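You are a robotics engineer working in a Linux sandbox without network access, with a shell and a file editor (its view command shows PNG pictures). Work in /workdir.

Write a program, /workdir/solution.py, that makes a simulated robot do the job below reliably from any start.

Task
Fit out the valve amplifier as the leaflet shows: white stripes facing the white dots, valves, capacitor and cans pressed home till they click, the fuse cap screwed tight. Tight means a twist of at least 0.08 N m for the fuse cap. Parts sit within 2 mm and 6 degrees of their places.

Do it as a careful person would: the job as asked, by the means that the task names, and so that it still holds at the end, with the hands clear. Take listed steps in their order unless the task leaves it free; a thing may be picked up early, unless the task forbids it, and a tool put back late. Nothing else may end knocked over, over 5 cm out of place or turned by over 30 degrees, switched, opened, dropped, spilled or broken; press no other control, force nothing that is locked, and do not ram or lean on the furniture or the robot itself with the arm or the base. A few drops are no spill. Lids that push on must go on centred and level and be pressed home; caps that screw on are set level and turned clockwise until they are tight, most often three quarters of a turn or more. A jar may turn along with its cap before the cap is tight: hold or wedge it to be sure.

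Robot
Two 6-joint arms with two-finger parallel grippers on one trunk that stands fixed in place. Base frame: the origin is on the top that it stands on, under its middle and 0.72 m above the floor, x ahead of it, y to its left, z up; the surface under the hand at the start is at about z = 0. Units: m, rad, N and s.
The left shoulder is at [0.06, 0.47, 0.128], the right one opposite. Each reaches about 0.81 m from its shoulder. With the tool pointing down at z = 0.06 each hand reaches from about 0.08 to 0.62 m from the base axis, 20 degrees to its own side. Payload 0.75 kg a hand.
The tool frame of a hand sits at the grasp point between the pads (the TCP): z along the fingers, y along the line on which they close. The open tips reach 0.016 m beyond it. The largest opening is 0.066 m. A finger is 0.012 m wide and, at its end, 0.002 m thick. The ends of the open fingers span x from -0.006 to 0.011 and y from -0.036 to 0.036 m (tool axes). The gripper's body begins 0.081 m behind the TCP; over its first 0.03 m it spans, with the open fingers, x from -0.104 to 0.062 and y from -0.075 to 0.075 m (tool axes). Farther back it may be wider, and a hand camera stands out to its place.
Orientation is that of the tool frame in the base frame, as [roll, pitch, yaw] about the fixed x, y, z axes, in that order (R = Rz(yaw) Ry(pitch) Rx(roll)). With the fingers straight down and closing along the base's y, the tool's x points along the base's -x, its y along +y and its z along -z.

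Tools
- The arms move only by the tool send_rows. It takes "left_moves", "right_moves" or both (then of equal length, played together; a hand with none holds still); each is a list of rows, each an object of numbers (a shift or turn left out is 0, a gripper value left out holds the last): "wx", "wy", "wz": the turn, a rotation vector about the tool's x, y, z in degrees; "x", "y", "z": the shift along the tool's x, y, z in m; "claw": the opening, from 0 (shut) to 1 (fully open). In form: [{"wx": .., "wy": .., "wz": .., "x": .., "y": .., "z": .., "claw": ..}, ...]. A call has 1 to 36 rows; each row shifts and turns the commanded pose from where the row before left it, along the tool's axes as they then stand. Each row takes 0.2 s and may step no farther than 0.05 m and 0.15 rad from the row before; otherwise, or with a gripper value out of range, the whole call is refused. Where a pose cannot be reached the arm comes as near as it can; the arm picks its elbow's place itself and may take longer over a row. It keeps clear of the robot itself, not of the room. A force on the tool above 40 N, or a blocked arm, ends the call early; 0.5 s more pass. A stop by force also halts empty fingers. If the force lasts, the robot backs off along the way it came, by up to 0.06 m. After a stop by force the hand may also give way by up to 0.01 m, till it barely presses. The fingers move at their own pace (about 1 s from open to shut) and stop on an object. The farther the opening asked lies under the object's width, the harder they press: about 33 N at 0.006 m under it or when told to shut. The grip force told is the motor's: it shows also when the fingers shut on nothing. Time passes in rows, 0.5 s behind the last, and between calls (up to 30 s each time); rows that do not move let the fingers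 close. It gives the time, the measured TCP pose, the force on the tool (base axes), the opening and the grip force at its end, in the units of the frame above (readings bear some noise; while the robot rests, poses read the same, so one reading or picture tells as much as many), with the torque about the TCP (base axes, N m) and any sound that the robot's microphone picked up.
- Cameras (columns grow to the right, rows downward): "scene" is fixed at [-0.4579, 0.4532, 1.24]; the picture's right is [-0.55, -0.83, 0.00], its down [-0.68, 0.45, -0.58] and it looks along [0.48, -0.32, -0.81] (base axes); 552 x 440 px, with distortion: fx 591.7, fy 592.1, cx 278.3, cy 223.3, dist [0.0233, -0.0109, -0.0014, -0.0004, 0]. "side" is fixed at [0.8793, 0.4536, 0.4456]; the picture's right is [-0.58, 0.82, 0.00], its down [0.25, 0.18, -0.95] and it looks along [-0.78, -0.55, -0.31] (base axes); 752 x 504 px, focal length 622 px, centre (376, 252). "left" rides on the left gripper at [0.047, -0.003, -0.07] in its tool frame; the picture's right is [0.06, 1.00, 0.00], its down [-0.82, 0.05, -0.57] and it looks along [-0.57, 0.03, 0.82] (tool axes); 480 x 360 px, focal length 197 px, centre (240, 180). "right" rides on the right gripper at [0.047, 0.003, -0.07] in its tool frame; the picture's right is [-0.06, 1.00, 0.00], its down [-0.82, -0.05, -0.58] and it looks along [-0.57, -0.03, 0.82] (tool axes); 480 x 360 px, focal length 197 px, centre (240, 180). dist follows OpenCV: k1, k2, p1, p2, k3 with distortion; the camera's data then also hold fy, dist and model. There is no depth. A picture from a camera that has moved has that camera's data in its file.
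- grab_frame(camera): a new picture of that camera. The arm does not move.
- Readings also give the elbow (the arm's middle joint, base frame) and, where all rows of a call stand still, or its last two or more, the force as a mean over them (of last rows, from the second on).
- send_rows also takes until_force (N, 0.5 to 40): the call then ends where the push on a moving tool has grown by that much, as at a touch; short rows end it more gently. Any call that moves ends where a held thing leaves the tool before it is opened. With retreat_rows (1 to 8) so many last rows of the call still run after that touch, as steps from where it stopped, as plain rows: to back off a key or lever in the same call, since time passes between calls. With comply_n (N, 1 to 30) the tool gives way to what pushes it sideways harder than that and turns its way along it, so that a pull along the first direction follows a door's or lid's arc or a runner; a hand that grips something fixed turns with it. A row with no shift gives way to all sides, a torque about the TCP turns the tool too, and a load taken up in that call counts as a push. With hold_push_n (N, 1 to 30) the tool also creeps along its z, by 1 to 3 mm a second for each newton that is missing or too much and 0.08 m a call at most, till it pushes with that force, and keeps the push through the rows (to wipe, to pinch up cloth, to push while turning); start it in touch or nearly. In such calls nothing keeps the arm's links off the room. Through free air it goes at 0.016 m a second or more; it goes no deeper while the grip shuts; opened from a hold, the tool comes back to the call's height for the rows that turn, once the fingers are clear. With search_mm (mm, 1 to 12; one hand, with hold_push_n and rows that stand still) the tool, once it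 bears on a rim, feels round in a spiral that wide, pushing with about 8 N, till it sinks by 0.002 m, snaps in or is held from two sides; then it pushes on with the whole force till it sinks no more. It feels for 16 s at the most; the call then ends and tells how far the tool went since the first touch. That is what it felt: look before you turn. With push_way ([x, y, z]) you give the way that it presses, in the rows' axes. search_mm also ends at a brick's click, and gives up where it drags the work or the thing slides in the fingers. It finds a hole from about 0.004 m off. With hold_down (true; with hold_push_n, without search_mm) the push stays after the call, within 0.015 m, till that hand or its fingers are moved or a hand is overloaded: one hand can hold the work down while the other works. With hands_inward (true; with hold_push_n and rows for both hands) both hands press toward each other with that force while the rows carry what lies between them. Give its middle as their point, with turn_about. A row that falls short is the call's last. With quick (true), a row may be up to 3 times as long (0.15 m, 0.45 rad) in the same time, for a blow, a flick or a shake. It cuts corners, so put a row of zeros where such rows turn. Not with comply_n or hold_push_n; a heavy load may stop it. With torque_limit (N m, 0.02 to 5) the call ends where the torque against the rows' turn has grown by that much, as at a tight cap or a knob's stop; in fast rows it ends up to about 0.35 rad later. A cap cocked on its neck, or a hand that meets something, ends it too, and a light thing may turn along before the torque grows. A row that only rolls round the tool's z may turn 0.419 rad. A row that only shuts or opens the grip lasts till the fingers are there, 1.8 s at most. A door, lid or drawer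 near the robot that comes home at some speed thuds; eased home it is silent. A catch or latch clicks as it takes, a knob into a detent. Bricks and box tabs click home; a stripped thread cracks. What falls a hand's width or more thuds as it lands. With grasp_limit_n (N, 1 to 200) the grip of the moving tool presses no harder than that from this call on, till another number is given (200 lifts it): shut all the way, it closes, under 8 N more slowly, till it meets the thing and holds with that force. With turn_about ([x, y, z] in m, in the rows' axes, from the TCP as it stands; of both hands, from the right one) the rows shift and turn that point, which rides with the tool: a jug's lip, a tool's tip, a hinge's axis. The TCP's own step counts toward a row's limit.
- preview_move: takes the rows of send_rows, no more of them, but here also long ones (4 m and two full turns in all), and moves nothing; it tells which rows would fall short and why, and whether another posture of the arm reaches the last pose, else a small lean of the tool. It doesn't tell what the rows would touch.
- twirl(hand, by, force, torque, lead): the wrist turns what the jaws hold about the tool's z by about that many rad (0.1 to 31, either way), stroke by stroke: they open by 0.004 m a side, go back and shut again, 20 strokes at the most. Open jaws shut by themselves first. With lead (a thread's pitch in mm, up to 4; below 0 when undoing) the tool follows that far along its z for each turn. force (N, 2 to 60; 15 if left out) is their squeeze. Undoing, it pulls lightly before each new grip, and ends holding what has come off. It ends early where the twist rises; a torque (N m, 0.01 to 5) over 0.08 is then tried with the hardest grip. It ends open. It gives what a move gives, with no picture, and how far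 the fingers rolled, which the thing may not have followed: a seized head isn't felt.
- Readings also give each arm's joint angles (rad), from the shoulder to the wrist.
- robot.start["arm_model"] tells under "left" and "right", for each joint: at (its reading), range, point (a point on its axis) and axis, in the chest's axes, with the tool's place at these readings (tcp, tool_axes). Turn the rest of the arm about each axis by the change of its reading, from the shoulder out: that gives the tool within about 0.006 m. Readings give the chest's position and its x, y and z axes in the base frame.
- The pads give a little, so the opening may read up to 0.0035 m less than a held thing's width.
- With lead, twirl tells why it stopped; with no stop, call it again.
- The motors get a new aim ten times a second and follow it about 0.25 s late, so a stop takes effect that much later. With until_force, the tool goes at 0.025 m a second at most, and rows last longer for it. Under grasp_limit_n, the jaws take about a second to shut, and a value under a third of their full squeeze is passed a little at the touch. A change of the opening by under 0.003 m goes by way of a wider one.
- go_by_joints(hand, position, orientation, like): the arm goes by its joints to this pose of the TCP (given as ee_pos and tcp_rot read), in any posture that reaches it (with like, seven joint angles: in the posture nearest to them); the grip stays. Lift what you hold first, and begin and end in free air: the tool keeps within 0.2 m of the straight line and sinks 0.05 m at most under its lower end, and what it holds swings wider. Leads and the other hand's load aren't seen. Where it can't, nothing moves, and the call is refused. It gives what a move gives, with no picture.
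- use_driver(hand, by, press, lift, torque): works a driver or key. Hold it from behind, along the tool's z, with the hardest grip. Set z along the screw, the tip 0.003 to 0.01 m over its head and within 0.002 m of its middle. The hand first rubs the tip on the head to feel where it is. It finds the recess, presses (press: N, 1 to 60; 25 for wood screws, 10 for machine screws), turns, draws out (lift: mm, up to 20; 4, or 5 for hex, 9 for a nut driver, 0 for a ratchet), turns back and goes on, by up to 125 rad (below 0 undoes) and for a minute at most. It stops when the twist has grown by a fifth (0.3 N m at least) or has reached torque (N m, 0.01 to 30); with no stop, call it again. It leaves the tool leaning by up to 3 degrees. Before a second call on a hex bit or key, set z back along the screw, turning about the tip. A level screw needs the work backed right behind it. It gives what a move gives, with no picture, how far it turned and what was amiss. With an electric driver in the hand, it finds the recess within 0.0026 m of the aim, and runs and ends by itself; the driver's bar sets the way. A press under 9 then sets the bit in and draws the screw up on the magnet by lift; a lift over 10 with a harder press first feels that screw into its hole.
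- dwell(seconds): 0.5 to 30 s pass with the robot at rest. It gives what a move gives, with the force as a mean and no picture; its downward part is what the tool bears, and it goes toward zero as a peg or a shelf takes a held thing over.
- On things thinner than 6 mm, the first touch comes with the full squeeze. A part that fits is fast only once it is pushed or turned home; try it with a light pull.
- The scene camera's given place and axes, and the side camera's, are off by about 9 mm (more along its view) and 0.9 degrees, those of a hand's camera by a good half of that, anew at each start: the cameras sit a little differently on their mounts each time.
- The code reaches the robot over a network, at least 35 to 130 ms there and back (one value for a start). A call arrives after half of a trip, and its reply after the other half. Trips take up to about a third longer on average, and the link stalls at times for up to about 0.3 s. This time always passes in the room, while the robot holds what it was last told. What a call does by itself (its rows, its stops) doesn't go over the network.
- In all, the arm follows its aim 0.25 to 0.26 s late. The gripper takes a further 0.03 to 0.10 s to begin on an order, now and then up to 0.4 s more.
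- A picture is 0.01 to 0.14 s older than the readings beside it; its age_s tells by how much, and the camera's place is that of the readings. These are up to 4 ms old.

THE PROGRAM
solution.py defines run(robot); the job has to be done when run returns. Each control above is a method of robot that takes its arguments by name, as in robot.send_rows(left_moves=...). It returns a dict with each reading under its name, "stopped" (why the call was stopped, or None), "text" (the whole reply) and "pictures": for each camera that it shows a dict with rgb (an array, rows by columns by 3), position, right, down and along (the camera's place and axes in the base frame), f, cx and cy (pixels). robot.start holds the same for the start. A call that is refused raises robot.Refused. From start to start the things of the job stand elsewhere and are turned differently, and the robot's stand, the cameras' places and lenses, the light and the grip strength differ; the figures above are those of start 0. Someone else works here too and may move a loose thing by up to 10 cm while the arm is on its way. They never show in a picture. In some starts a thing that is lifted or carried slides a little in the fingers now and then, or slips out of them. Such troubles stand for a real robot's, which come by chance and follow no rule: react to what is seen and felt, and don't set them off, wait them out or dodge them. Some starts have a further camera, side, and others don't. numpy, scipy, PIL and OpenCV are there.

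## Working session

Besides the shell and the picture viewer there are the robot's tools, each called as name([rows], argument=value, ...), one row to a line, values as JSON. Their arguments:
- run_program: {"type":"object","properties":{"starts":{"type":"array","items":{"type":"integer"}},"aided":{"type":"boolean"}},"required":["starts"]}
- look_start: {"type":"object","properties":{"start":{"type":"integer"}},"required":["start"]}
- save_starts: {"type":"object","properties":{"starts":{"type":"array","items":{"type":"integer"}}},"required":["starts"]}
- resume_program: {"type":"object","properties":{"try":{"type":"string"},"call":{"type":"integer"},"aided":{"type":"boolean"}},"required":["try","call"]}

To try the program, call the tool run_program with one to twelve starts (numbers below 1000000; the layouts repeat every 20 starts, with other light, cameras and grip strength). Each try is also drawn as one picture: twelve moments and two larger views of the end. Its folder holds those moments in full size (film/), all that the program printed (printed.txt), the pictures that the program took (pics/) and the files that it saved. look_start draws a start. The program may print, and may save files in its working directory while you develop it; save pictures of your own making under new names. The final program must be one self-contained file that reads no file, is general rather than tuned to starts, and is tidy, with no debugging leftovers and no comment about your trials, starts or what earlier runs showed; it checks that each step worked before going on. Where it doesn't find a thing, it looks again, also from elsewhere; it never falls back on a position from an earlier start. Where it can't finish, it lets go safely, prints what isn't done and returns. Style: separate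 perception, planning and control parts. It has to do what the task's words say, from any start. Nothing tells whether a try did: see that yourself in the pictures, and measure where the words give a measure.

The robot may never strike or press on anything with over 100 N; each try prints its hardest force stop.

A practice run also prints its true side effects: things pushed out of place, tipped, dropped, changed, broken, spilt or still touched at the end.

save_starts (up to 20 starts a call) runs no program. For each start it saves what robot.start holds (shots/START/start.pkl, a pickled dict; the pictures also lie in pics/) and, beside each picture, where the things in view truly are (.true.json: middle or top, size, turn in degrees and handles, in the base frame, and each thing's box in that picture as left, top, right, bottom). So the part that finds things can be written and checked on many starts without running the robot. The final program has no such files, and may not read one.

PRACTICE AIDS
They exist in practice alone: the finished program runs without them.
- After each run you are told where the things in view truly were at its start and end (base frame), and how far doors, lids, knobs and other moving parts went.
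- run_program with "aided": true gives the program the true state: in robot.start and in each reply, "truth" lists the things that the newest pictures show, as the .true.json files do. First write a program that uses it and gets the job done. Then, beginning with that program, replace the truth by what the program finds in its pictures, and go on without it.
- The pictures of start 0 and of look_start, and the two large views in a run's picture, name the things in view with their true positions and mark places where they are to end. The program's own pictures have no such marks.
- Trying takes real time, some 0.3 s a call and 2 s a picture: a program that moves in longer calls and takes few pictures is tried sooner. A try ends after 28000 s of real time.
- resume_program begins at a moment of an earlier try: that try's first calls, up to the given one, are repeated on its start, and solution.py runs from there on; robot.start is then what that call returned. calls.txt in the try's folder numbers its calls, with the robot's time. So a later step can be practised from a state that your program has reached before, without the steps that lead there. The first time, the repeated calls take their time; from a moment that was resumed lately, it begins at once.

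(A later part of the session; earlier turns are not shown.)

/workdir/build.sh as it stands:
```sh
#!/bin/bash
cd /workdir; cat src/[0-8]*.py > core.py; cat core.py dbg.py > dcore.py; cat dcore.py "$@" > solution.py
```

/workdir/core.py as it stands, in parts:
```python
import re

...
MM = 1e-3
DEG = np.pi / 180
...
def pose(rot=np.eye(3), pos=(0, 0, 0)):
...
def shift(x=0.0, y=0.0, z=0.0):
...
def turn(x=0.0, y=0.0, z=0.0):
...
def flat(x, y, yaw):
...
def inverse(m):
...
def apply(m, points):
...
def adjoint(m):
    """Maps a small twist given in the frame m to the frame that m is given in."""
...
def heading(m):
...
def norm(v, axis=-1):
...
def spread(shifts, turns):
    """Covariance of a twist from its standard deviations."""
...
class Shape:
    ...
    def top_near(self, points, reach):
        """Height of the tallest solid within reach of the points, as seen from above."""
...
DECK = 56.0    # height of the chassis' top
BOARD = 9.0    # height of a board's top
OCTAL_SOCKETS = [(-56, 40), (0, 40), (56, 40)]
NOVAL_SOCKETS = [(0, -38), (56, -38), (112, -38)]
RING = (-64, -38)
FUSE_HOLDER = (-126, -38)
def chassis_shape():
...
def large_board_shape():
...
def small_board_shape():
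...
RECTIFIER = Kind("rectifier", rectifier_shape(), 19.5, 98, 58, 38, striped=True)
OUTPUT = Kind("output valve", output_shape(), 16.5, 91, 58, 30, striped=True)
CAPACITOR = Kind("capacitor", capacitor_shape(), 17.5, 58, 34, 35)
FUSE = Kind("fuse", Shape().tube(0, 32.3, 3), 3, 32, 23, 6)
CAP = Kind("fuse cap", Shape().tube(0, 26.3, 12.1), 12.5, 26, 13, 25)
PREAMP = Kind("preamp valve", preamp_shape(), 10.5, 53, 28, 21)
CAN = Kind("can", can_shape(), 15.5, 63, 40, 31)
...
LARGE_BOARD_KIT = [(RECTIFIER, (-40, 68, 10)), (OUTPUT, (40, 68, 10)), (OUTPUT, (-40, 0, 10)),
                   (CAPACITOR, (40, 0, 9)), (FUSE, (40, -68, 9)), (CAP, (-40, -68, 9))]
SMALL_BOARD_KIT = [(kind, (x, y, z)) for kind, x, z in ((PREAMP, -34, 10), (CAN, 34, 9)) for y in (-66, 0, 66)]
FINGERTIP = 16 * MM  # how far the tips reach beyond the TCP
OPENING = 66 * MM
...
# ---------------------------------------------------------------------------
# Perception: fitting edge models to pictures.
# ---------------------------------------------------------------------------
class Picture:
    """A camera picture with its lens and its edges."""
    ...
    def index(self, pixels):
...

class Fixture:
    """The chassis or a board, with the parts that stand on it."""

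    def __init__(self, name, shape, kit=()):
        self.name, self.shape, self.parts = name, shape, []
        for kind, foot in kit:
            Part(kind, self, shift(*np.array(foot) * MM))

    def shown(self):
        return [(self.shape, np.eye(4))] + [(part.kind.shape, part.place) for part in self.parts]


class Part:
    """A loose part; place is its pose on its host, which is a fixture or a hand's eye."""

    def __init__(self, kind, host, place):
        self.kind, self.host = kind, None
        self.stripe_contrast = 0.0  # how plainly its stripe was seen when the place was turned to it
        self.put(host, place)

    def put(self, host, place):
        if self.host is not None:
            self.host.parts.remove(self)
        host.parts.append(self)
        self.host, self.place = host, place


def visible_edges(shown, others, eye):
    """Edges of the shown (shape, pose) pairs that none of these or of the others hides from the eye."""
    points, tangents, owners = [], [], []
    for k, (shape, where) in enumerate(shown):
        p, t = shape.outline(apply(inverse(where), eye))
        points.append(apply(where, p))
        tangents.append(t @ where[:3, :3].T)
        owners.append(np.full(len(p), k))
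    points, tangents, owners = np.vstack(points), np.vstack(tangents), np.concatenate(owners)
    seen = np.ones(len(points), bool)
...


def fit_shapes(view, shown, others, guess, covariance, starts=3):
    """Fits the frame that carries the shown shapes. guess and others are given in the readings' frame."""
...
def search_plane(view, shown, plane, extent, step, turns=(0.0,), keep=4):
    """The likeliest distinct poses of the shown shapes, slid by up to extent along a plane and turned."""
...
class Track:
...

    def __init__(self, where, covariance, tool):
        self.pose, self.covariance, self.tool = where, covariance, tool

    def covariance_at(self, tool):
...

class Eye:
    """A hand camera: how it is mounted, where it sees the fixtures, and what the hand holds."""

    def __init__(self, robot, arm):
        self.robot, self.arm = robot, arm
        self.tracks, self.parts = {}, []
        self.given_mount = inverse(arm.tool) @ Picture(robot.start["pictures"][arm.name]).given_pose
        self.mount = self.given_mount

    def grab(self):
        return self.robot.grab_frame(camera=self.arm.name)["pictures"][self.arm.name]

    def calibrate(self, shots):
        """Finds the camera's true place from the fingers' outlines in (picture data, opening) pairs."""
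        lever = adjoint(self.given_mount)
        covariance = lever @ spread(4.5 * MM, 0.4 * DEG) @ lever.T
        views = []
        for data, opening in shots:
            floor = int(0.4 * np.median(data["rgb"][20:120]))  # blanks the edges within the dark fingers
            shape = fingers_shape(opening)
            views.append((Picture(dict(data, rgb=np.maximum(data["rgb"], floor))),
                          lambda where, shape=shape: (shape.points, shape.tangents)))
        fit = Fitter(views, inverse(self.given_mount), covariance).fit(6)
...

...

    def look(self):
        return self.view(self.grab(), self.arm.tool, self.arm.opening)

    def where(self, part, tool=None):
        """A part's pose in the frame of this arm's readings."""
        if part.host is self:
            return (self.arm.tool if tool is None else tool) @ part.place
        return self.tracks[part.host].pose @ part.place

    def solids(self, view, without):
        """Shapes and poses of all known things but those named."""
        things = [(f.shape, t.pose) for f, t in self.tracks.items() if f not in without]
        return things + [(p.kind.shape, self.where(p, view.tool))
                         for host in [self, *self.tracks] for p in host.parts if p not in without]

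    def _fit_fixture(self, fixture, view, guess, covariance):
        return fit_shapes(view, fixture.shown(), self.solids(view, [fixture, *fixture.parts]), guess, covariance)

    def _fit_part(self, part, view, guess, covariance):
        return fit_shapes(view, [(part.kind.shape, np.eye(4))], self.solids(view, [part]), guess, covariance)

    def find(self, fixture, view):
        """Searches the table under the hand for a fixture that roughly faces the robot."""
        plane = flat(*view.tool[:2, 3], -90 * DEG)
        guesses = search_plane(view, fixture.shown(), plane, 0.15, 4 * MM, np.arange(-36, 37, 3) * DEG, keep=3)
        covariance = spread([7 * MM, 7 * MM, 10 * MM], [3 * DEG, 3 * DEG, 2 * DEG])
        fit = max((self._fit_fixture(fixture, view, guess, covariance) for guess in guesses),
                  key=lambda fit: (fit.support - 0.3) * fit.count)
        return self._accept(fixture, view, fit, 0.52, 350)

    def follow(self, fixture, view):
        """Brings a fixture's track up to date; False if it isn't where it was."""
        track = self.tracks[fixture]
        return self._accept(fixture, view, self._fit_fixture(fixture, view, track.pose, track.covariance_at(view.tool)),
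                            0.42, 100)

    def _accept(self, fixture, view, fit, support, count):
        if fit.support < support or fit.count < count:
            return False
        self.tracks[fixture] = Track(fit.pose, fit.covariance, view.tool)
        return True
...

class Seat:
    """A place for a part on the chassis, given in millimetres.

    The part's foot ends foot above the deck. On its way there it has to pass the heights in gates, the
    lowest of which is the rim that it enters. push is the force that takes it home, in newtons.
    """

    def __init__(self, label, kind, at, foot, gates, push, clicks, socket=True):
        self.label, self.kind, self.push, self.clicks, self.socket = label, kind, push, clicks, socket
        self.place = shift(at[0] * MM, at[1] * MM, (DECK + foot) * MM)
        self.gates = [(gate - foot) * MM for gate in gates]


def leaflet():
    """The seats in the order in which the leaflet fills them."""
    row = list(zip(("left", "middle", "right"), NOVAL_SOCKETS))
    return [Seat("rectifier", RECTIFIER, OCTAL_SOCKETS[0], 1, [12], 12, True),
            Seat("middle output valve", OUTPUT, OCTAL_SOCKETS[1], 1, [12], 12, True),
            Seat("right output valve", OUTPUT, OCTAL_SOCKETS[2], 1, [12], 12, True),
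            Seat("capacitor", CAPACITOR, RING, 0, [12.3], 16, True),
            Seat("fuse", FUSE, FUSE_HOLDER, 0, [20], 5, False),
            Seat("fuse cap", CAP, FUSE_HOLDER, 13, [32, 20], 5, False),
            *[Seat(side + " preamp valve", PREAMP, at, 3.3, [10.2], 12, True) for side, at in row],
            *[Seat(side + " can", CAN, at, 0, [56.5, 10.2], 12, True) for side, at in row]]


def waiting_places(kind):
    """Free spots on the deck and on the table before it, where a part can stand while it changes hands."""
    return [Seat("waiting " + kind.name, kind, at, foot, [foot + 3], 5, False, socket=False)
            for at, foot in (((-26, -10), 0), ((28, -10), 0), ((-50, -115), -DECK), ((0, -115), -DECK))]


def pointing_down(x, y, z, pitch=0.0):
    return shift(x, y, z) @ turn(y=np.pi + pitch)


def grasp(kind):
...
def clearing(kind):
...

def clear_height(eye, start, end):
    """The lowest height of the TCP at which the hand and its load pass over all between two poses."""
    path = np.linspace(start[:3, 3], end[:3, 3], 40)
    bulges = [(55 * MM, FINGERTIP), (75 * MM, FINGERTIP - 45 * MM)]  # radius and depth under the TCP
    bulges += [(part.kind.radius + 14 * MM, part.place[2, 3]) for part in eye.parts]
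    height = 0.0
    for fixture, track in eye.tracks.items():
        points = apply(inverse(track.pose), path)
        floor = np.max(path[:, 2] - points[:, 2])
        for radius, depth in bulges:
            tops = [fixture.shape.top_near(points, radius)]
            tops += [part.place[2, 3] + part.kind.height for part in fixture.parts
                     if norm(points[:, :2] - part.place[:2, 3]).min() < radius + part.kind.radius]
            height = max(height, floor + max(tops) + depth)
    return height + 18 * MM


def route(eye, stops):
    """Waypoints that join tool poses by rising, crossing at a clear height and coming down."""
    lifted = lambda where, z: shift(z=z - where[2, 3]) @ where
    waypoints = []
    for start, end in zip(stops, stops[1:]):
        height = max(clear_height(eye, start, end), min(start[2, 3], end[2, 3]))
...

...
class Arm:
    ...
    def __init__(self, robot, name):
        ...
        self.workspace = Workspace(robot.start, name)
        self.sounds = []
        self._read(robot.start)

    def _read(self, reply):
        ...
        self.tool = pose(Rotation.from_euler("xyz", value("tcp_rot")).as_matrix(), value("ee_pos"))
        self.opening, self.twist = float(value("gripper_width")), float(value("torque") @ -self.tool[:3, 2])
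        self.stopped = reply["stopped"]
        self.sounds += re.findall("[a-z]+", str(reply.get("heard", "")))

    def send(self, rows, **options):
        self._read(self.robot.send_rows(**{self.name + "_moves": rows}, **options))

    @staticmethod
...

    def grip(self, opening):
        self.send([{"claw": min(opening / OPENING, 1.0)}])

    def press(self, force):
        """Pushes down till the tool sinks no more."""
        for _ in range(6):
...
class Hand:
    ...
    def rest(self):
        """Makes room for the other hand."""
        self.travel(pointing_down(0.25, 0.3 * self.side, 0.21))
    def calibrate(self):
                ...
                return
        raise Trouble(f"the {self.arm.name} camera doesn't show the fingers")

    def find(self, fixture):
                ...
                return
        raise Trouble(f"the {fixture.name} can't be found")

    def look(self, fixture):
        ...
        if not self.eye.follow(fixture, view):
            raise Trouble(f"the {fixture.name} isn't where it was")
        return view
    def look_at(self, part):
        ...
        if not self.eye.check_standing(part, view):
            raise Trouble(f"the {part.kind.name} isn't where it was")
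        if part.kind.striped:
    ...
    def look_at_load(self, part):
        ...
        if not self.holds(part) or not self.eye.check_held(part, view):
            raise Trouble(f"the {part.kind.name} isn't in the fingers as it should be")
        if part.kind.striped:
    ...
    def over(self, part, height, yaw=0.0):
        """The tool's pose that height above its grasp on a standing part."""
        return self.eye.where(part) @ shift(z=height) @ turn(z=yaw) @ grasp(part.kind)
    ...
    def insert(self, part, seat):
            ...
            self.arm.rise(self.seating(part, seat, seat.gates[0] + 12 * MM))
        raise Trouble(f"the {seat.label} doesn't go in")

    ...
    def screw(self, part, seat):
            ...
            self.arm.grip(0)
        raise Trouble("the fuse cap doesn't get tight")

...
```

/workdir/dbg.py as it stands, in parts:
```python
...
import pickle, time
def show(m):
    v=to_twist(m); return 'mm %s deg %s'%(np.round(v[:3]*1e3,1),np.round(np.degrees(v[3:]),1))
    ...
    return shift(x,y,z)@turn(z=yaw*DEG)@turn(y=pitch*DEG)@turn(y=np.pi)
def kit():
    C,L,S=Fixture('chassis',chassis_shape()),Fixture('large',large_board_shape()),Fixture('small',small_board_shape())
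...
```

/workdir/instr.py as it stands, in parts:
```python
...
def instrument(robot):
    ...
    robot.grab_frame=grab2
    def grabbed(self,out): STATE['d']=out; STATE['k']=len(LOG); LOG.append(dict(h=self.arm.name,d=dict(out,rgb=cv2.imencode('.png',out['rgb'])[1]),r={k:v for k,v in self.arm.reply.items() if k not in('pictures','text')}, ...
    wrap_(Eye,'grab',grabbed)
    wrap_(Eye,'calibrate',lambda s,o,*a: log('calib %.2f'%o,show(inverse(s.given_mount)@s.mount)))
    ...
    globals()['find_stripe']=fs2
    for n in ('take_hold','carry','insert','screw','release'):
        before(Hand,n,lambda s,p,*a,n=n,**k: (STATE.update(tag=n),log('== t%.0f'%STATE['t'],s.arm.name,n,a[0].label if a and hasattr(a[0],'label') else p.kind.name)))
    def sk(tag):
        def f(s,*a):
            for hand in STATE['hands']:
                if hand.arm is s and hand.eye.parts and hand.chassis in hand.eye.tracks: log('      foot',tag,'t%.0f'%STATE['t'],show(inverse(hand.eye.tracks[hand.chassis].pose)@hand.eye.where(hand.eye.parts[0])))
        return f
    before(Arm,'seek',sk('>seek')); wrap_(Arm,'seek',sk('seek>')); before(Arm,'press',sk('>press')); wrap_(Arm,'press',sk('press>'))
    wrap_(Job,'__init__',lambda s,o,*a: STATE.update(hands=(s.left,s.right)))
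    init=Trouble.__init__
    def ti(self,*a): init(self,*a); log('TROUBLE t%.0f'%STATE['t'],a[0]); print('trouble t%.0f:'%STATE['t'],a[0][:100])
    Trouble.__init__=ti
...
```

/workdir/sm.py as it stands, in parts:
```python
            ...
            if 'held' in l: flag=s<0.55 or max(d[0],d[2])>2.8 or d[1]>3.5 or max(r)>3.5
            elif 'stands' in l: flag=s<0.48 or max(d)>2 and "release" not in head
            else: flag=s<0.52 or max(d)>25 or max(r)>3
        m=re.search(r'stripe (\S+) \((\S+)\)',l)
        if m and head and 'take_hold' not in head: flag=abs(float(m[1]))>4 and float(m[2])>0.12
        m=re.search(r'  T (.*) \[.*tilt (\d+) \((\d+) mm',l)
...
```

```bash
cd /workdir && cp -r src src_v1 && python3 - <<'E'
s=open('src/40_scene.py').read()
a=s.index('class Fixture'); b=s.index('def visible_edges')
s=s[:a]+'''class Fixture:
    """The chassis or a board, with the parts that stand on it or near it."""

    def __init__(self, name, shape, top, kit=()):
        self.name, self.shape, self.top = name, shape, top * MM
        self.pose = None  # where a camera last saw it
        self.moves = 0    # how often it was missed there
        self.parts = []
        for kind, foot in kit:
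            Part(kind, self, foot)

    def shown(self):
        return [(self.shape, np.eye(4))] + [(p.kind.shape, p.place) for p in self.parts if not p.lost]

    def gap(self, point):
        """How far a point of its own frame lies outside its footprint."""
        return norm(np.maximum(abs(point[:2]) - abs(self.shape.points[:, :2]).max(0), 0))


class Part:
    """A loose part; place is its pose on its host, which is a fixture or a hand's eye."""

    def __init__(self, kind, board, foot):
        self.kind, self.host, self.home = kind, None, (board, foot)
        self.stripe_seen = False  # whether place has been turned to the stripe
        self.put(board, shift(*np.array(foot) * MM))

    def put(self, host, place, lost=False):
        if self.host is not None:
            self.host.parts.remove(self)
        host.parts.append(self)
        self.host, self.place, self.lost = host, place, lost
        self.seat, self.fast = None, False  # the leaflet's seat that it is in, and whether it is home there


'''+s[b:]
s=s.replace('''    def __init__(self, where, covariance, tool):
        self.pose, self.covariance, self.tool = where, covariance, tool
''','''    def __init__(self, where, covariance, tool, moves):
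        self.pose, self.covariance, self.tool, self.moves = where, covariance, tool, moves
''')
a=s.index('class Eye'); b=s.index('    def calibrate')
s=s[:a]+'''class Eye:
    """A hand camera: how it is mounted, where it sees the fixtures, and what the hand holds."""

    def __init__(self, arm, first_picture, fixtures):
        self.arm, self.fixtures = arm, fixtures
        self.tracks, self.parts = {}, []
        self.given_mount = inverse(arm.tool) @ Picture(first_picture).given_pose
        self.mount = self.given_mount

'''+s[b:]
a=s.index('    def look(self):')
s=s[:a]+'''    def look(self):
        return self.view(self.arm.grab(), self.arm.tool, self.arm.opening)

    def knows(self, fixture):
        return fixture in self.tracks and self.tracks[fixture].moves == fixture.moves

    def layout(self):
        """The fixtures' poses: from this camera where it is up to date, else as last seen by either."""
        return {f: self.tracks[f].pose if self.knows(f) else f.pose for f in self.fixtures if f.pose is not None}

    def where(self, thing):
        """The pose of a part or a seat in the frame of this arm's readings."""
        return (self.arm.tool if thing.host is self else self.layout()[thing.host]) @ thing.place

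    def solids(self, without):
        """Shapes and poses of all known things but those named."""
        layout = self.layout()
        parts = [p for host in [self, *layout] for p in host.parts if not p.lost and p not in without]
        return ([(f.shape, where) for f, where in layout.items() if f not in without]
                + [(p.kind.shape, self.where(p)) for p in parts])

    def ground(self, point):
        """The fixture nearest to a point, and the place under the point on that fixture or the table."""
        local = {f: apply(inverse(where), point) for f, where in self.layout().items()}
        host = min(local, key=lambda f: f.gap(local[f]))
        return host, shift(*local[host][:2], 0 if host.gap(local[host]) else host.top)

    def _fit_fixture(self, fixture, view, guess, covariance):
        return fit_shapes(view, fixture.shown(), self.solids([fixture, *fixture.parts]), guess, covariance)

    def _fit_part(self, part, view, guess, covariance):
        return fit_shapes(view, [(part.kind.shape, np.eye(4))], self.solids([part]), guess, covariance)

    def _track(self, fixture, view, fit):
        self.tracks[fixture] = Track(fit.pose, fit.covariance, view.tool, fixture.moves)
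        fixture.pose = fit.pose

    def find(self, fixture, view):
        """Searches the table under the hand for a fixture that roughly faces the robot."""
        plane = flat(*view.tool[:2, 3], -90 * DEG)
        guesses = search_plane(view, fixture.shown(), plane, 0.15, 4 * MM, np.arange(-42, 43, 3) * DEG, keep=4)
        covariance = spread([7 * MM, 7 * MM, 10 * MM], [3 * DEG, 3 * DEG, 2 * DEG])
        fit = max((self._fit_fixture(fixture, view, guess, covariance) for guess in guesses),
                  key=lambda fit: (fit.support - 0.3) * fit.count)
        found = fit.support > 0.52 and fit.count > 300
        if found:
            self._track(fixture, view, fit)
        return found

    def follow(self, fixture, view):
        """Brings a fixture's track up to date if it is in view; False if it isn't where it was."""
        track = self.tracks[fixture]
        fit = self._fit_fixture(fixture, view, track.pose, track.covariance_at(view.tool))
        if fit.count >= 80:
            if fit.support < 0.42:
                fixture.moves += 1
                return False
            self._track(fixture, view, fit)
        return True

    def spot(self, part, view):
        """Searches the table, the boards and the deck for a lost part; False if it stands nowhere in view."""
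        layout, kind = self.layout(), part.kind
        table = layout[part.host] @ shift(*apply(inverse(layout[part.host]), view.tool[:3, 3])[:2])
        taken = [(self.where(p)[:2, 3], p.kind.radius) for f in layout for p in f.parts if not p.lost]
        found = []
        for level in BOARD / 2, DECK:
            for guess in search_plane(view, [(kind.shape, np.eye(4))], table @ shift(z=level * MM), 0.16, 2.5 * MM, keep=10):
                host, place = self.ground(guess[:3, 3])
                fit = self._fit_part(part, view, layout[host] @ place, spread([4 * MM, 4 * MM, 0], 0))
                if fit.count > 15 and all(norm(fit.pose[:2, 3] - at) > 0.8 * (radius + kind.radius) for at, radius in taken):
                    found.append(((fit.support - 0.45) * fit.count, host, inverse(layout[host]) @ fit.pose))
        merit, host, place = max(found, key=lambda candidate: candidate[0], default=(0, None, None))
        if merit > 0:
            part.put(host, place)
            part.stripe_seen = False
        return merit > 0

    def _refine(self, part, fit, support):
        if fit.support > support:
            part.place = part.place @ inverse(self.where(part)) @ fit.pose
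        return fit.support > support

    def check_standing(self, part, view):
        """Refines the place of a standing part; False if it isn't there."""
        lever = adjoint(inverse(part.place))
        drift = np.diag(lever @ self.tracks[part.host].covariance_at(view.tool) @ lever.T)[:3] ** 0.5
        covariance = spread(np.maximum(drift - 1 * MM, 0) + (1.5 * MM, 1.5 * MM, 0), 0)
        return self._refine(part, self._fit_part(part, view, self.where(part), covariance), 0.38)

    def check_held(self, part, view):
        """Measures how a part sits between the pads, in whose plane it can slide and swing."""
        where = self.where(part)
        lever = adjoint(inverse(where) @ view.tool @ shift(z=FINGERTIP - 5 * MM))
        fits = []
        for play in 1, 4:
            covariance = spread([play * 1.2 * MM, 0.5 * MM, play * 1.5 * MM], [0.7 * DEG, play * 2 * DEG, 0])
            fits.append(self._fit_part(part, view, where, lever @ covariance @ lever.T))
            if fits[0].support > 0.65:
                break
        return self._refine(part, max(fits, key=lambda fit: fit.support), 0.45)

    def check_stripe(self, part, view):
        """Turns a valve's frame to its stripe if this view shows it plainly."""
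        angle, contrast = find_stripe(view, self.where(part), self.solids([part]))
        if contrast > 0.19:
            part.place = part.place @ turn(z=angle)
            part.stripe_seen = True
'''
open('src/40_scene.py','w').write(s)

s=open('src/50_plan.py').read()
a=s.index('class Seat'); b=s.index('def pointing_down')
s=s[:a]+'''class Seat:
    """A place for a part's foot on a fixture, given in millimetres.

    On its way down the foot has to pass the heights in gates, the last of which is the rim that it
    enters. hold tells what keeps the part there; push is the force that takes it home, in newtons.
    """

    def __init__(self, label, kind, host, foot, gates, hold=None, push=5):
        self.label, self.kind, self.host, self.hold, self.push = label, kind, host, hold, push
        self.place, self.gates = shift(*np.array(foot) * MM), np.array(gates) * MM


def leaflet(chassis):
    """The seats in the order in which the leaflet fills them."""
    steps = [("rectifier", RECTIFIER, OCTAL_SOCKETS[0], 1, [11], "click", 12),
             ("middle output valve", OUTPUT, OCTAL_SOCKETS[1], 1, [11], "click", 12),
             ("right output valve", OUTPUT, OCTAL_SOCKETS[2], 1, [11], "click", 12),
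             ("capacitor", CAPACITOR, RING, 0, [12.3], "click", 16),
             ("fuse", FUSE, FUSE_HOLDER, 0, [20], "bore", 5),
             ("fuse cap", CAP, FUSE_HOLDER, 13, [19, 7], "thread", 5)]
    row = list(zip(("left", "middle", "right"), NOVAL_SOCKETS))
    steps += [(side + " preamp valve", PREAMP, at, 3.3, [7], "click", 12) for side, at in row]
    steps += [(side + " can", CAN, at, 0, [56.5, 10.2], "click", 12) for side, at in row]
    return [Seat(label, kind, chassis, (*at, DECK + z), *rest) for label, kind, at, z, *rest in steps]


def waiting_places(part, chassis):
    """Where a part can be stood: its place on its board, spots on the deck and on the table before it."""
    board, foot = part.home
    rim = board.shape.top_near(np.array([foot]) * MM, 0) / MM - foot[2]
    spots = [(board, foot, max(rim, 3))]
    spots += [(chassis, spot, 3) for spot in ((-26, -10, DECK), (28, -10, DECK), (-50, -115, 0), (0, -115, 0))]
    return [Seat("waiting " + part.kind.name, part.kind, host, spot, [gate]) for host, spot, gate in spots]


'''+s[b:]
a=s.index('def clear_height'); b=s.index('def route')
s=s[:a]+'''def clear_height(eye, start, end):
    """The lowest height of the TCP at which the hand and its load pass over all between two poses."""
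    path = np.linspace(start[:3, 3], end[:3, 3], 40)
    bulges = [(55 * MM, FINGERTIP), (75 * MM, FINGERTIP - 45 * MM)]  # radius and depth under the TCP
    bulges += [(part.kind.radius + 14 * MM, part.place[2, 3]) for part in eye.parts]
    height = 0.0
    for fixture, where in eye.layout().items():
        points = apply(inverse(where), path)
        floor = np.max(path[:, 2] - points[:, 2])
        for radius, depth in bulges:
            tops = [fixture.shape.top_near(points, radius)]
            tops += [part.place[2, 3] + part.kind.height for part in fixture.parts
                     if norm(points[:, :2] - part.place[:2, 3]).min() < radius + part.kind.radius]
            height = max(height, floor + max(tops) + depth)
    return height + 18 * MM


def route(eye, start, end):
    """The ends of a crossing at a clear height: over the start and over the end."""
    height = max(clear_height(eye, start, end), min(start[2, 3], end[2, 3]))
    return [shift(z=max(height - where[2, 3], 0)) @ where for where in (start, end)]
'''
open('src/50_plan.py','w').write(s)

s=open('src/60_arm.py').read()
s=s.replace('''        self.sounds = []
        self._read(robot.start)
''','''        self.sounds, self.shut = [], False
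        self._read(robot.start)
''')
s=s.replace('''        self.opening, self.twist = float(value("gripper_width")), float(value("torque") @ -self.tool[:3, 2])
        self.stopped = reply["stopped"]
''','''        self.opening, self.stopped = float(value("gripper_width")), reply.get("stopped")
''')
s=s.replace('''    def send(self, rows, **options):
        self._read(self.robot.send_rows(**{self.name + "_moves": rows}, **options))
''','''    def grab(self):
        reply = self.robot.grab_frame(camera=self.name)
        self._read(reply)
        return reply["pictures"][self.name]

    def send(self, rows, **options):
        try:
            self._read(self.robot.send_rows(**{self.name + "_moves": rows}, **options))
        except self.robot.Refused as refusal:
            raise Trouble(f"the {self.name} arm refused a move: {refusal}") from None
        if "claw" in rows[0]:
            self.shut = rows[0]["claw"] == 0
''')
s=s.replace('''    def grip(self, opening):
        self.send([{"claw": min(opening / OPENING, 1.0)}])
''','''    def grip(self, opening):
        self.send([{"claw": min(opening / OPENING, 1.0)}])
        if self.shut:
            self.send([{}])
''')
open('src/60_arm.py','w').write(s)
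E
cat > src/70_hand.py <<'E'
# ---------------------------------------------------------------------------
# Control: what a hand can do by sight and touch.
# ---------------------------------------------------------------------------

class Hand:
    """An arm with its camera. Each skill checks its outcome and raises Trouble if that is amiss."""

    STROKE = 75 * DEG  # how far the hand turns to either side when it screws

    def __init__(self, robot, name, chassis, boards):
        self.arm = Arm(robot, name)
        self.eye = Eye(self.arm, robot.start["pictures"][name], [chassis, *boards.values()])
        self.chassis, self.board, self.side = chassis, boards[name], 1 if name == "left" else -1
        self.ready = False
        self.fumbles = 0   # setbacks with the present grasp
        self.searches = 0

    @property
    def load(self):
        return self.eye.parts[0] if self.eye.parts else None

    # Moving about

    def travel(self, end, opening=None):
        self.arm.move(*route(self.eye, self.arm.tool, end), end, opening=None if self.load else opening)

    def rest(self):
        """Makes room for the other hand."""
        self.travel(pointing_down(0.25, 0.3 * self.side, 0.21))

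    def recover(self):
        """Gets clear after a setback, keeping hold of the load if it is still in the fingers."""
        if self.load:
            self.fumbles += 1
            self.arm.grip(0)
            if self.arm.opening < 2 * MM:
                self.load.put(*self.eye.ground(self.arm.tool[:3, 3]), lost=True)
        elif self.arm.shut and self.arm.opening > 2 * MM:
            self.arm.grip(self.arm.opening + 15 * MM)
        if self.arm.tool[2, 3] < 0.19:
            self.arm.rise(shift(z=min(0.07, 0.2 - self.arm.tool[2, 3])) @ self.arm.tool)

    # Looking

    def views(self, x, y, first=0):
        """Looks down on a spot from one pose after another."""
        poses = survey_poses(x, y)
        for where in poses[first % len(poses):] + poses[:first % len(poses)]:
            self.travel(shift(z=30 * MM if self.load else 0) @ where, opening=OPENING)
            yield self.eye.look()

    def survey(self):
        """Calibrates the camera on the fingers, then finds the chassis and this side's board."""
        shots = []
        for where, opening in zip(survey_poses(0.28, 0.28 * self.side), np.array([66, 30, 48, 22, 57]) * MM):
            self.travel(where, opening)
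            self.arm.grip(opening)
            shots.append((self.arm.grab(), self.arm.opening))
            if len(shots) >= 3 and self.eye.calibrate(shots) > 0.55:
                break
        else:
            raise Trouble(f"the {self.arm.name} camera doesn't show the fingers")
        self.find(self.chassis)
        self.find(self.board)
        self.ready = True

    def find(self, fixture):
        """Looks for a fixture unless its place is known: where it was last seen, else on its side."""
        if self.eye.knows(fixture):
            return
        x, y = (0.21, 0.0) if fixture is self.chassis else (0.24, 0.27 * self.side)
        if fixture.pose is not None:
            x, y = fixture.pose[:2, 3]
        if fixture is self.chassis:
            y = y / 2 + 0.06 * self.side
        if not any(self.eye.find(fixture, view) for view in self.views(min(x + 0.05, 0.3), y)):
            raise Trouble(f"the {fixture.name} can't be found")

    def search(self, part):
        """Looks for a lost part around the place where it was last."""
        self.find(part.host)
        x, y = self.eye.where(part)[:2, 3]
        self.searches += 1
        for view in self.views(min(x + 0.03, 0.36), y, self.searches - 1):
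            self.follow(part.host, view)
            if self.eye.spot(part, view):
                return
        raise Trouble(f"the {part.kind.name} can't be found")

    def follow(self, fixture, view):
        if not self.eye.follow(fixture, view):
            raise Trouble(f"the {fixture.name} isn't where it was")
        return view

    def look_at(self, part):
        view = self.follow(part.host, self.eye.look())
        if part.seat:
            return
        if not self.eye.check_standing(part, view):
            part.lost = True
            raise Trouble(f"the {part.kind.name} isn't where it was")
        if part.kind.striped:
            self.eye.check_stripe(part, view)

    def look_at_load(self, seat):
        part, view = self.load, self.follow(seat.host, self.eye.look())
        self.feel(part)
        if self.eye.check_held(part, view):
            if part.kind.striped:
                self.eye.check_stripe(part, view)
        elif seat.hold:
            raise Trouble(f"the {part.kind.name} doesn't sit in the fingers as it did")

    def feel(self, part, slack=0.5):
        """Checks that the fingers' opening suits the part, which may be too narrow by a share of its width."""
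        if not part.kind.width * (1 - slack) - 1.5 * MM < self.arm.opening < part.kind.width + 2 * MM:
            raise Trouble(f"the {part.kind.name} isn't in the fingers")

    # Taking hold

    def over(self, part, height, yaw=0.0):
        """The tool's pose that height above its grasp on a standing part."""
        return self.eye.where(part) @ shift(z=height) @ turn(z=yaw) @ grasp(part.kind)

    def approach(self, part, yaw=0.0):
        """Brings the open fingers round a standing part, with the camera on the side of its stripe."""
        kind, above = part.kind, clearing(part.kind)
        self.find(part.host)
        for side in 0, -45 * DEG, 45 * DEG:
            back = 30 * MM if kind.striped and not part.stripe_seen else 0  # the stripe shows better from afar
            self.travel(self.over(part, above + 18 * MM, yaw + side) @ shift(x=back), kind.width + 18 * MM)
            self.look_at(part)
            if part.stripe_seen or not kind.striped:
                break
        else:  # the stripe is at the back: gripped from the side and stood down again, the valve comes round
            part.place = part.place @ turn(z=80 * DEG)
        self.arm.settle(self.over(part, above, yaw), 3 * MM, 12 * MM, 3, stride=0.03)
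        self.arm.move(self.over(part, 2 * MM, yaw), stride=0.015)

    def close_on(self, part, yaw=0.0):
        self.look_at(part)
        self.arm.settle(self.over(part, 0, yaw), 1.1 * MM, 2 * MM, 5)
        self.arm.grip(0)
        self.feel(part, slack=0.1)

    def pick(self, part):
        self.approach(part)
        self.close_on(part)
        place = inverse(self.arm.tool) @ self.eye.where(part)
        part.put(self.eye, shift(y=-apply(place, (0, 0, part.kind.grip))[1]) @ place)
        part.stripe_seen, self.fumbles = False, 0  # closing fingers may roll a valve
        self.arm.rise(self.arm.tool @ shift(z=-22 * MM))

    def let_go(self, part):
        self.arm.grip(part.kind.width + 15 * MM)
        offset = inverse(self.eye.where(part)) @ self.arm.tool @ inverse(grasp(part.kind))
        self.arm.rise(self.over(part, clearing(part.kind) + 3 * MM, heading(offset)))

    # Fitting

    def seating(self, seat, height):
        """The tool's pose that holds the load that height above a seat."""
        return self.eye.where(seat) @ shift(z=height) @ inverse(self.load.place)

    def offset(self, seat):
        """The load's pose in the frame of a seat."""
        return inverse(self.eye.where(seat)) @ self.eye.where(self.load)

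    def carry(self, seat):
        """Brings the load over a seat, looking before it comes down; to the back row it goes from the front."""
        self.find(seat.host)
        front = 70 * MM if seat.hold and seat.place[1, 3] > 0 else 0
        end = shift(*self.eye.where(seat)[:3, 1] * -front) @ self.seating(seat, seat.gates[0] + 22 * MM)
        self.arm.move(*route(self.eye, self.arm.tool, end))
        self.look_at_load(seat)
        if front:
            self.travel(self.seating(seat, seat.gates[0] + 22 * MM))

    def insert(self, seat):
        """Threads the load through the seat's gates and pushes it home."""
        part = self.load
        for gate in seat.gates:
            self.arm.settle(self.seating(seat, gate + 10 * MM), 2 * MM, 4 * MM, 3)
            self.look_at_load(seat)
            if seat.hold and part.kind.striped and not part.stripe_seen:
                raise Trouble(f"the stripe of the {seat.label} can't be seen")
            self.arm.settle(self.seating(seat, gate + 5 * MM), 1.1 * MM, 3 * MM, 5)
        if seat.hold != "click":
            self.arm.press(seat.push)
        if seat.gates[-1] > 5 * MM and self.offset(seat)[2, 3] > 3 * MM:
            self.arm.seek(seat.push)
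        self.look_at_load(seat)
        offset = self.offset(seat)
        if offset[2, 3] > (3.5 if seat.hold else 8) * MM:
            raise Trouble(f"the {seat.label} doesn't go in")
        if seat.hold == "click":
            if "snap" not in self.arm.sounds:
                self.arm.press(seat.push + 6)
            if "snap" not in self.arm.sounds or "pop" in self.arm.sounds:
                raise Trouble(f"the {seat.label} didn't click home cleanly")
            if part.kind.striped and abs(heading(offset)) > 4 * DEG:
                raise Trouble(f"the stripe of the {seat.label} is off its dot")

    def screw(self, cap):
        """Turns the gripped cap clockwise, stroke by stroke, till two strokes in a row find it tight."""
        yaw = lambda: heading(inverse(self.eye.where(cap)) @ self.arm.tool @ inverse(grasp(CAP)))
        tight = False
        for _ in range(14):
            self.arm.roll(yaw() + self.STROKE, 0.1 if tight else 0.2, torque_limit=0.17 if tight else 0.12, hold_push_n=3)
            stopped = "torque" in (self.arm.stopped or "")
            self.feel(cap, slack=0.1)
            if tight and stopped:
                return
            tight = stopped
            self.arm.grip(CAP.width + 12 * MM)
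            self.arm.roll(yaw() - self.STROKE, 0.4)
            self.close_on(cap, self.STROKE)
        raise Trouble("the fuse cap doesn't get tight")

    def deliver(self, seat):
        """Puts the load into a seat, makes it fast there and lets go."""
        part = self.load
        self.carry(seat)
        self.insert(seat)
        offset = self.offset(seat)
        stray = (0, 0) if seat.hold else offset[:2, 3]
        part.put(seat.host, seat.place @ flat(*stray, heading(offset)))
        if seat.hold in ("click", "thread"):
            part.seat = seat
            if seat.hold == "thread":
                self.screw(part)
            part.fast = True
        self.let_go(part)
        if seat.hold == "bore":
            self.look_at(part)
            part.seat, part.fast = seat, True

    def refasten(self, part):
        """Takes hold of a part in its seat and presses it home or screws it tight."""
        yaw = self.STROKE if part.seat.hold == "thread" else 0.0
        self.approach(part, yaw)
        self.close_on(part, yaw)
        if part.seat.hold == "thread":
            self.screw(part)
        else:
            self.arm.press(part.seat.push + 2)
        part.fast = True
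        self.let_go(part)


E
rm src/70_job.py; cat > src/80_job.py <<'E'
# ---------------------------------------------------------------------------
# The job: the leaflet's steps in their order, taken up again after each setback.
# ---------------------------------------------------------------------------

class Job:
    """Fits out the amplifier."""

    EASY_STRETCH, FULL_STRETCH = 0.96, 0.985
    PATIENCE = 8  # setbacks in a row

    def __init__(self, robot):
        self.chassis = Fixture("chassis", chassis_shape(), DECK)
        boards = {"left": Fixture("large board", large_board_shape(), BOARD, LARGE_BOARD_KIT),
                  "right": Fixture("small board", small_board_shape(), BOARD, SMALL_BOARD_KIT)}
        self.parts = [part for board in boards.values() for part in board.parts]
        self.seats = leaflet(self.chassis)
        self.hands = [Hand(robot, name, self.chassis, boards) for name in ("right", "left")]
        self.active = self.hands[1]

    def undone(self):
        return [seat for seat in self.seats if not any(part.seat is seat and part.fast for part in self.parts)]

    def part_for(self, seat):
        """The part that is in the seat already, else the spare one that has come farthest."""
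        parts = [part for part in self.parts if part.kind is seat.kind and part.seat in (seat, None)]
        return max(parts, key=lambda part: (part.seat is seat, part is self.active.load, part.host is self.chassis))

    def stretch(self, hand, thing):
        return hand.arm.workspace.stretch(hand.eye.where(thing) @ shift(z=clearing(thing.kind)) @ grasp(thing.kind))

    def hands_for(self, thing, limit):
        """The hands that reach a part or a seat, the nearer one first; at least one."""
        nearer, other = sorted(self.hands, key=lambda hand: self.stretch(hand, thing))
        return [nearer, other] if self.stretch(other, thing) < limit else [nearer]

    def waiting_place(self, taker):
        """A free spot for the active hand's load, within easy reach of the hand that is to take it on."""
        eye, load = self.active.eye, self.active.load

        def free(spot):
            at = eye.where(spot)[:2, 3]
            return norm(at) > 0.11 and all(
                norm(eye.where(part)[:2, 3] - at) > part.kind.radius + load.kind.radius + 15 * MM
                for part in self.parts if part is not load and not part.lost)

        return min(waiting_places(load, self.chassis),
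                   key=lambda spot: (not free(spot), max(self.stretch(self.active, spot), self.stretch(taker, spot), 0.93)))

    def use(self, hand):
        if hand is not self.active:
            self.active.rest()
        self.active = hand
        return hand

    def advance(self, seat):
        """Takes the next action on the way to filling a seat."""
        for hand in self.hands:
            if not hand.ready:
                return self.use(hand).survey()
        hand, part, fitters = self.active, self.part_for(seat), self.hands_for(seat, self.EASY_STRETCH)
        if hand.load is part and hand not in fitters:
            hand.deliver(self.waiting_place(fitters[0]))
        elif hand.load is part and hand.fumbles < 2:
            hand.deliver(seat)
        elif hand.load:
            hand.deliver(self.waiting_place(hand))
        elif part.seat:
            self.use(fitters[0]).refasten(part)
        elif part.lost:
            self.use(self.hands_for(part, 0)[0]).search(part)
        else:
            takers = self.hands_for(part, self.FULL_STRETCH)
            self.use(next((hand for hand in takers if hand in fitters), takers[0])).pick(part)

    def heed_sounds(self, seat):
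        """A pop tells that something came loose: the topmost part at that seat has to be pressed again."""
        if any("pop" in hand.arm.sounds for hand in self.hands):
            stack = [part for part in self.parts if part.seat and norm((part.place - seat.place)[:2, 3]) < 10 * MM]
            if stack:
                max(stack, key=lambda part: self.seats.index(part.seat)).fast = False
        for hand in self.hands:
            hand.arm.sounds.clear()

    def work(self):
        setbacks, fewest, shaken = 0, len(self.seats), False
        for _ in range(200):
            undone = self.undone()
            if len(undone) < fewest:
                setbacks, fewest = 0, len(undone)
            if not undone or setbacks >= self.PATIENCE:
                return
            try:
                if shaken:
                    self.active.recover()
                else:
                    self.advance(undone[0])
                shaken = False
            except Trouble as trouble:
                print(f"Setback: {trouble}.")
                setbacks, shaken = setbacks + 1, True
            self.heed_sounds(undone[0])

    def withdraw(self):
        """Stands down whatever is still held and takes the hand clear."""
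        hand = self.active
        for _ in range(3):
            try:
                hand.recover()
                if hand.load:
                    hand.deliver(self.waiting_place(hand))
                return hand.rest()
            except Trouble as trouble:
                print(f"Setback: {trouble}.")
        with contextlib.suppress(Trouble):
            if hand.load:
                hand.arm.press(4)
                hand.arm.grip(hand.arm.opening + 15 * MM)
                hand.arm.rise(shift(z=0.08) @ hand.arm.tool)


E
cat > src/90_run.py <<'E'
def run(robot):
    job = Job(robot)
    job.work()
    job.withdraw()
    undone = [seat.label for seat in job.undone()]
    print("Not fitted: " + ", ".join(undone) + "." if undone else "The amplifier is fitted out.")
E
sed -i 's/^import re$/import contextlib\nimport re/' src/10_geometry.py
python3 - <<'E'
s=open('instr.py').read()
s=s.replace('''    def grabbed(self,out): STATE['d']=out; STATE['k']=len(LOG); LOG.append(dict(h=self.arm.name,d=dict(out,rgb=cv2.imencode('.png',out['rgb'])[1]),r={k:v for k,v in self.arm.reply.items() if k not in('pictures','text')},mount=self.mount,tag=STATE.get('tag'),kind=None,truth=STATE['truth']))
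    wrap_(Eye,'grab',grabbed)''','''    def grabbed(self,out): STATE['d']=out; STATE['k']=len(LOG); LOG.append(dict(h=self.name,d=dict(out,rgb=cv2.imencode('.png',out['rgb'])[1]),r={k:v for k,v in self.reply.items() if k not in('pictures','text')},mount=[h.eye.mount for h in STATE['hands'] if h.arm is self][0],tag=STATE.get('tag'),kind=None,truth=STATE['truth']))
    wrap_(Arm,'grab',grabbed)''')
s=s.replace('''    for n in ('take_hold','carry','insert','screw','release'):
        before(Hand,n,lambda s,p,*a,n=n,**k: (STATE.update(tag=n),log('== t%.0f'%STATE['t'],s.arm.name,n,a[0].label if a and hasattr(a[0],'label') else p.kind.name)))''','''    for n in ('pick','carry','insert','screw','let_go','search','refasten','recover'):
        before(Hand,n,lambda s,p=None,*a,n=n,**k: (STATE.update(tag=n),log('== t%.0f'%STATE['t'],s.arm.name,n,getattr(p,'label',None) or p and p.kind.name),STATE.update(seat=p) if n=='carry' else 0))''')
s=s.replace('''                if hand.arm is s and hand.eye.parts and hand.chassis in hand.eye.tracks: log('      foot',tag,'t%.0f'%STATE['t'],show(inverse(hand.eye.tracks[hand.chassis].pose)@hand.eye.where(hand.eye.parts[0])))''','''                if s in (hand.arm,hand) and hand.load: log('      foot',tag,'t%.0f'%STATE['t'],show(hand.offset(STATE['seat'])))''')
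s=s.replace('''    wrap_(Job,'__init__',lambda s,o,*a: STATE.update(hands=(s.left,s.right)))''','''    wrap_(Hand,'insert',sk('end'))
    wrap_(Job,'__init__',lambda s,o,*a: STATE.update(hands=s.hands,job=s))''')
s=s.replace("""; print('trouble t%.0f:'%STATE['t'],a[0][:100])""","")
open('instr.py','w').write(s)
s=open('dbg.py').read()
s=s[:s.index('def kit()')].replace("def show(m):","np.set_printoptions(suppress=True)\ndef show(m):")
open('dbg.py','w').write(s)
s=open('sm.py').read()
s=s.replace("'take_hold'","'pick'").replace('"release"','"let_go"')
open('sm.py','w').write(s)
E
cat > tail.py <<'E'
plain_run=run
def run(robot):
    instrument(robot)
    try: plain_run(robot)
    finally:
        robot.grab_frame(camera='scene'); dump(robot)
E
sed -i 's/src\/\[0-8\]\*.py/src\/*.py/' build.sh; ./build.sh instr.py tail.py && python3 -c "import solution" && python3 -m pyflakes core.py 2>&1 | head; wc -l core.py
```

```text
python3.13: No module named pyflakes
1296 core.py
```

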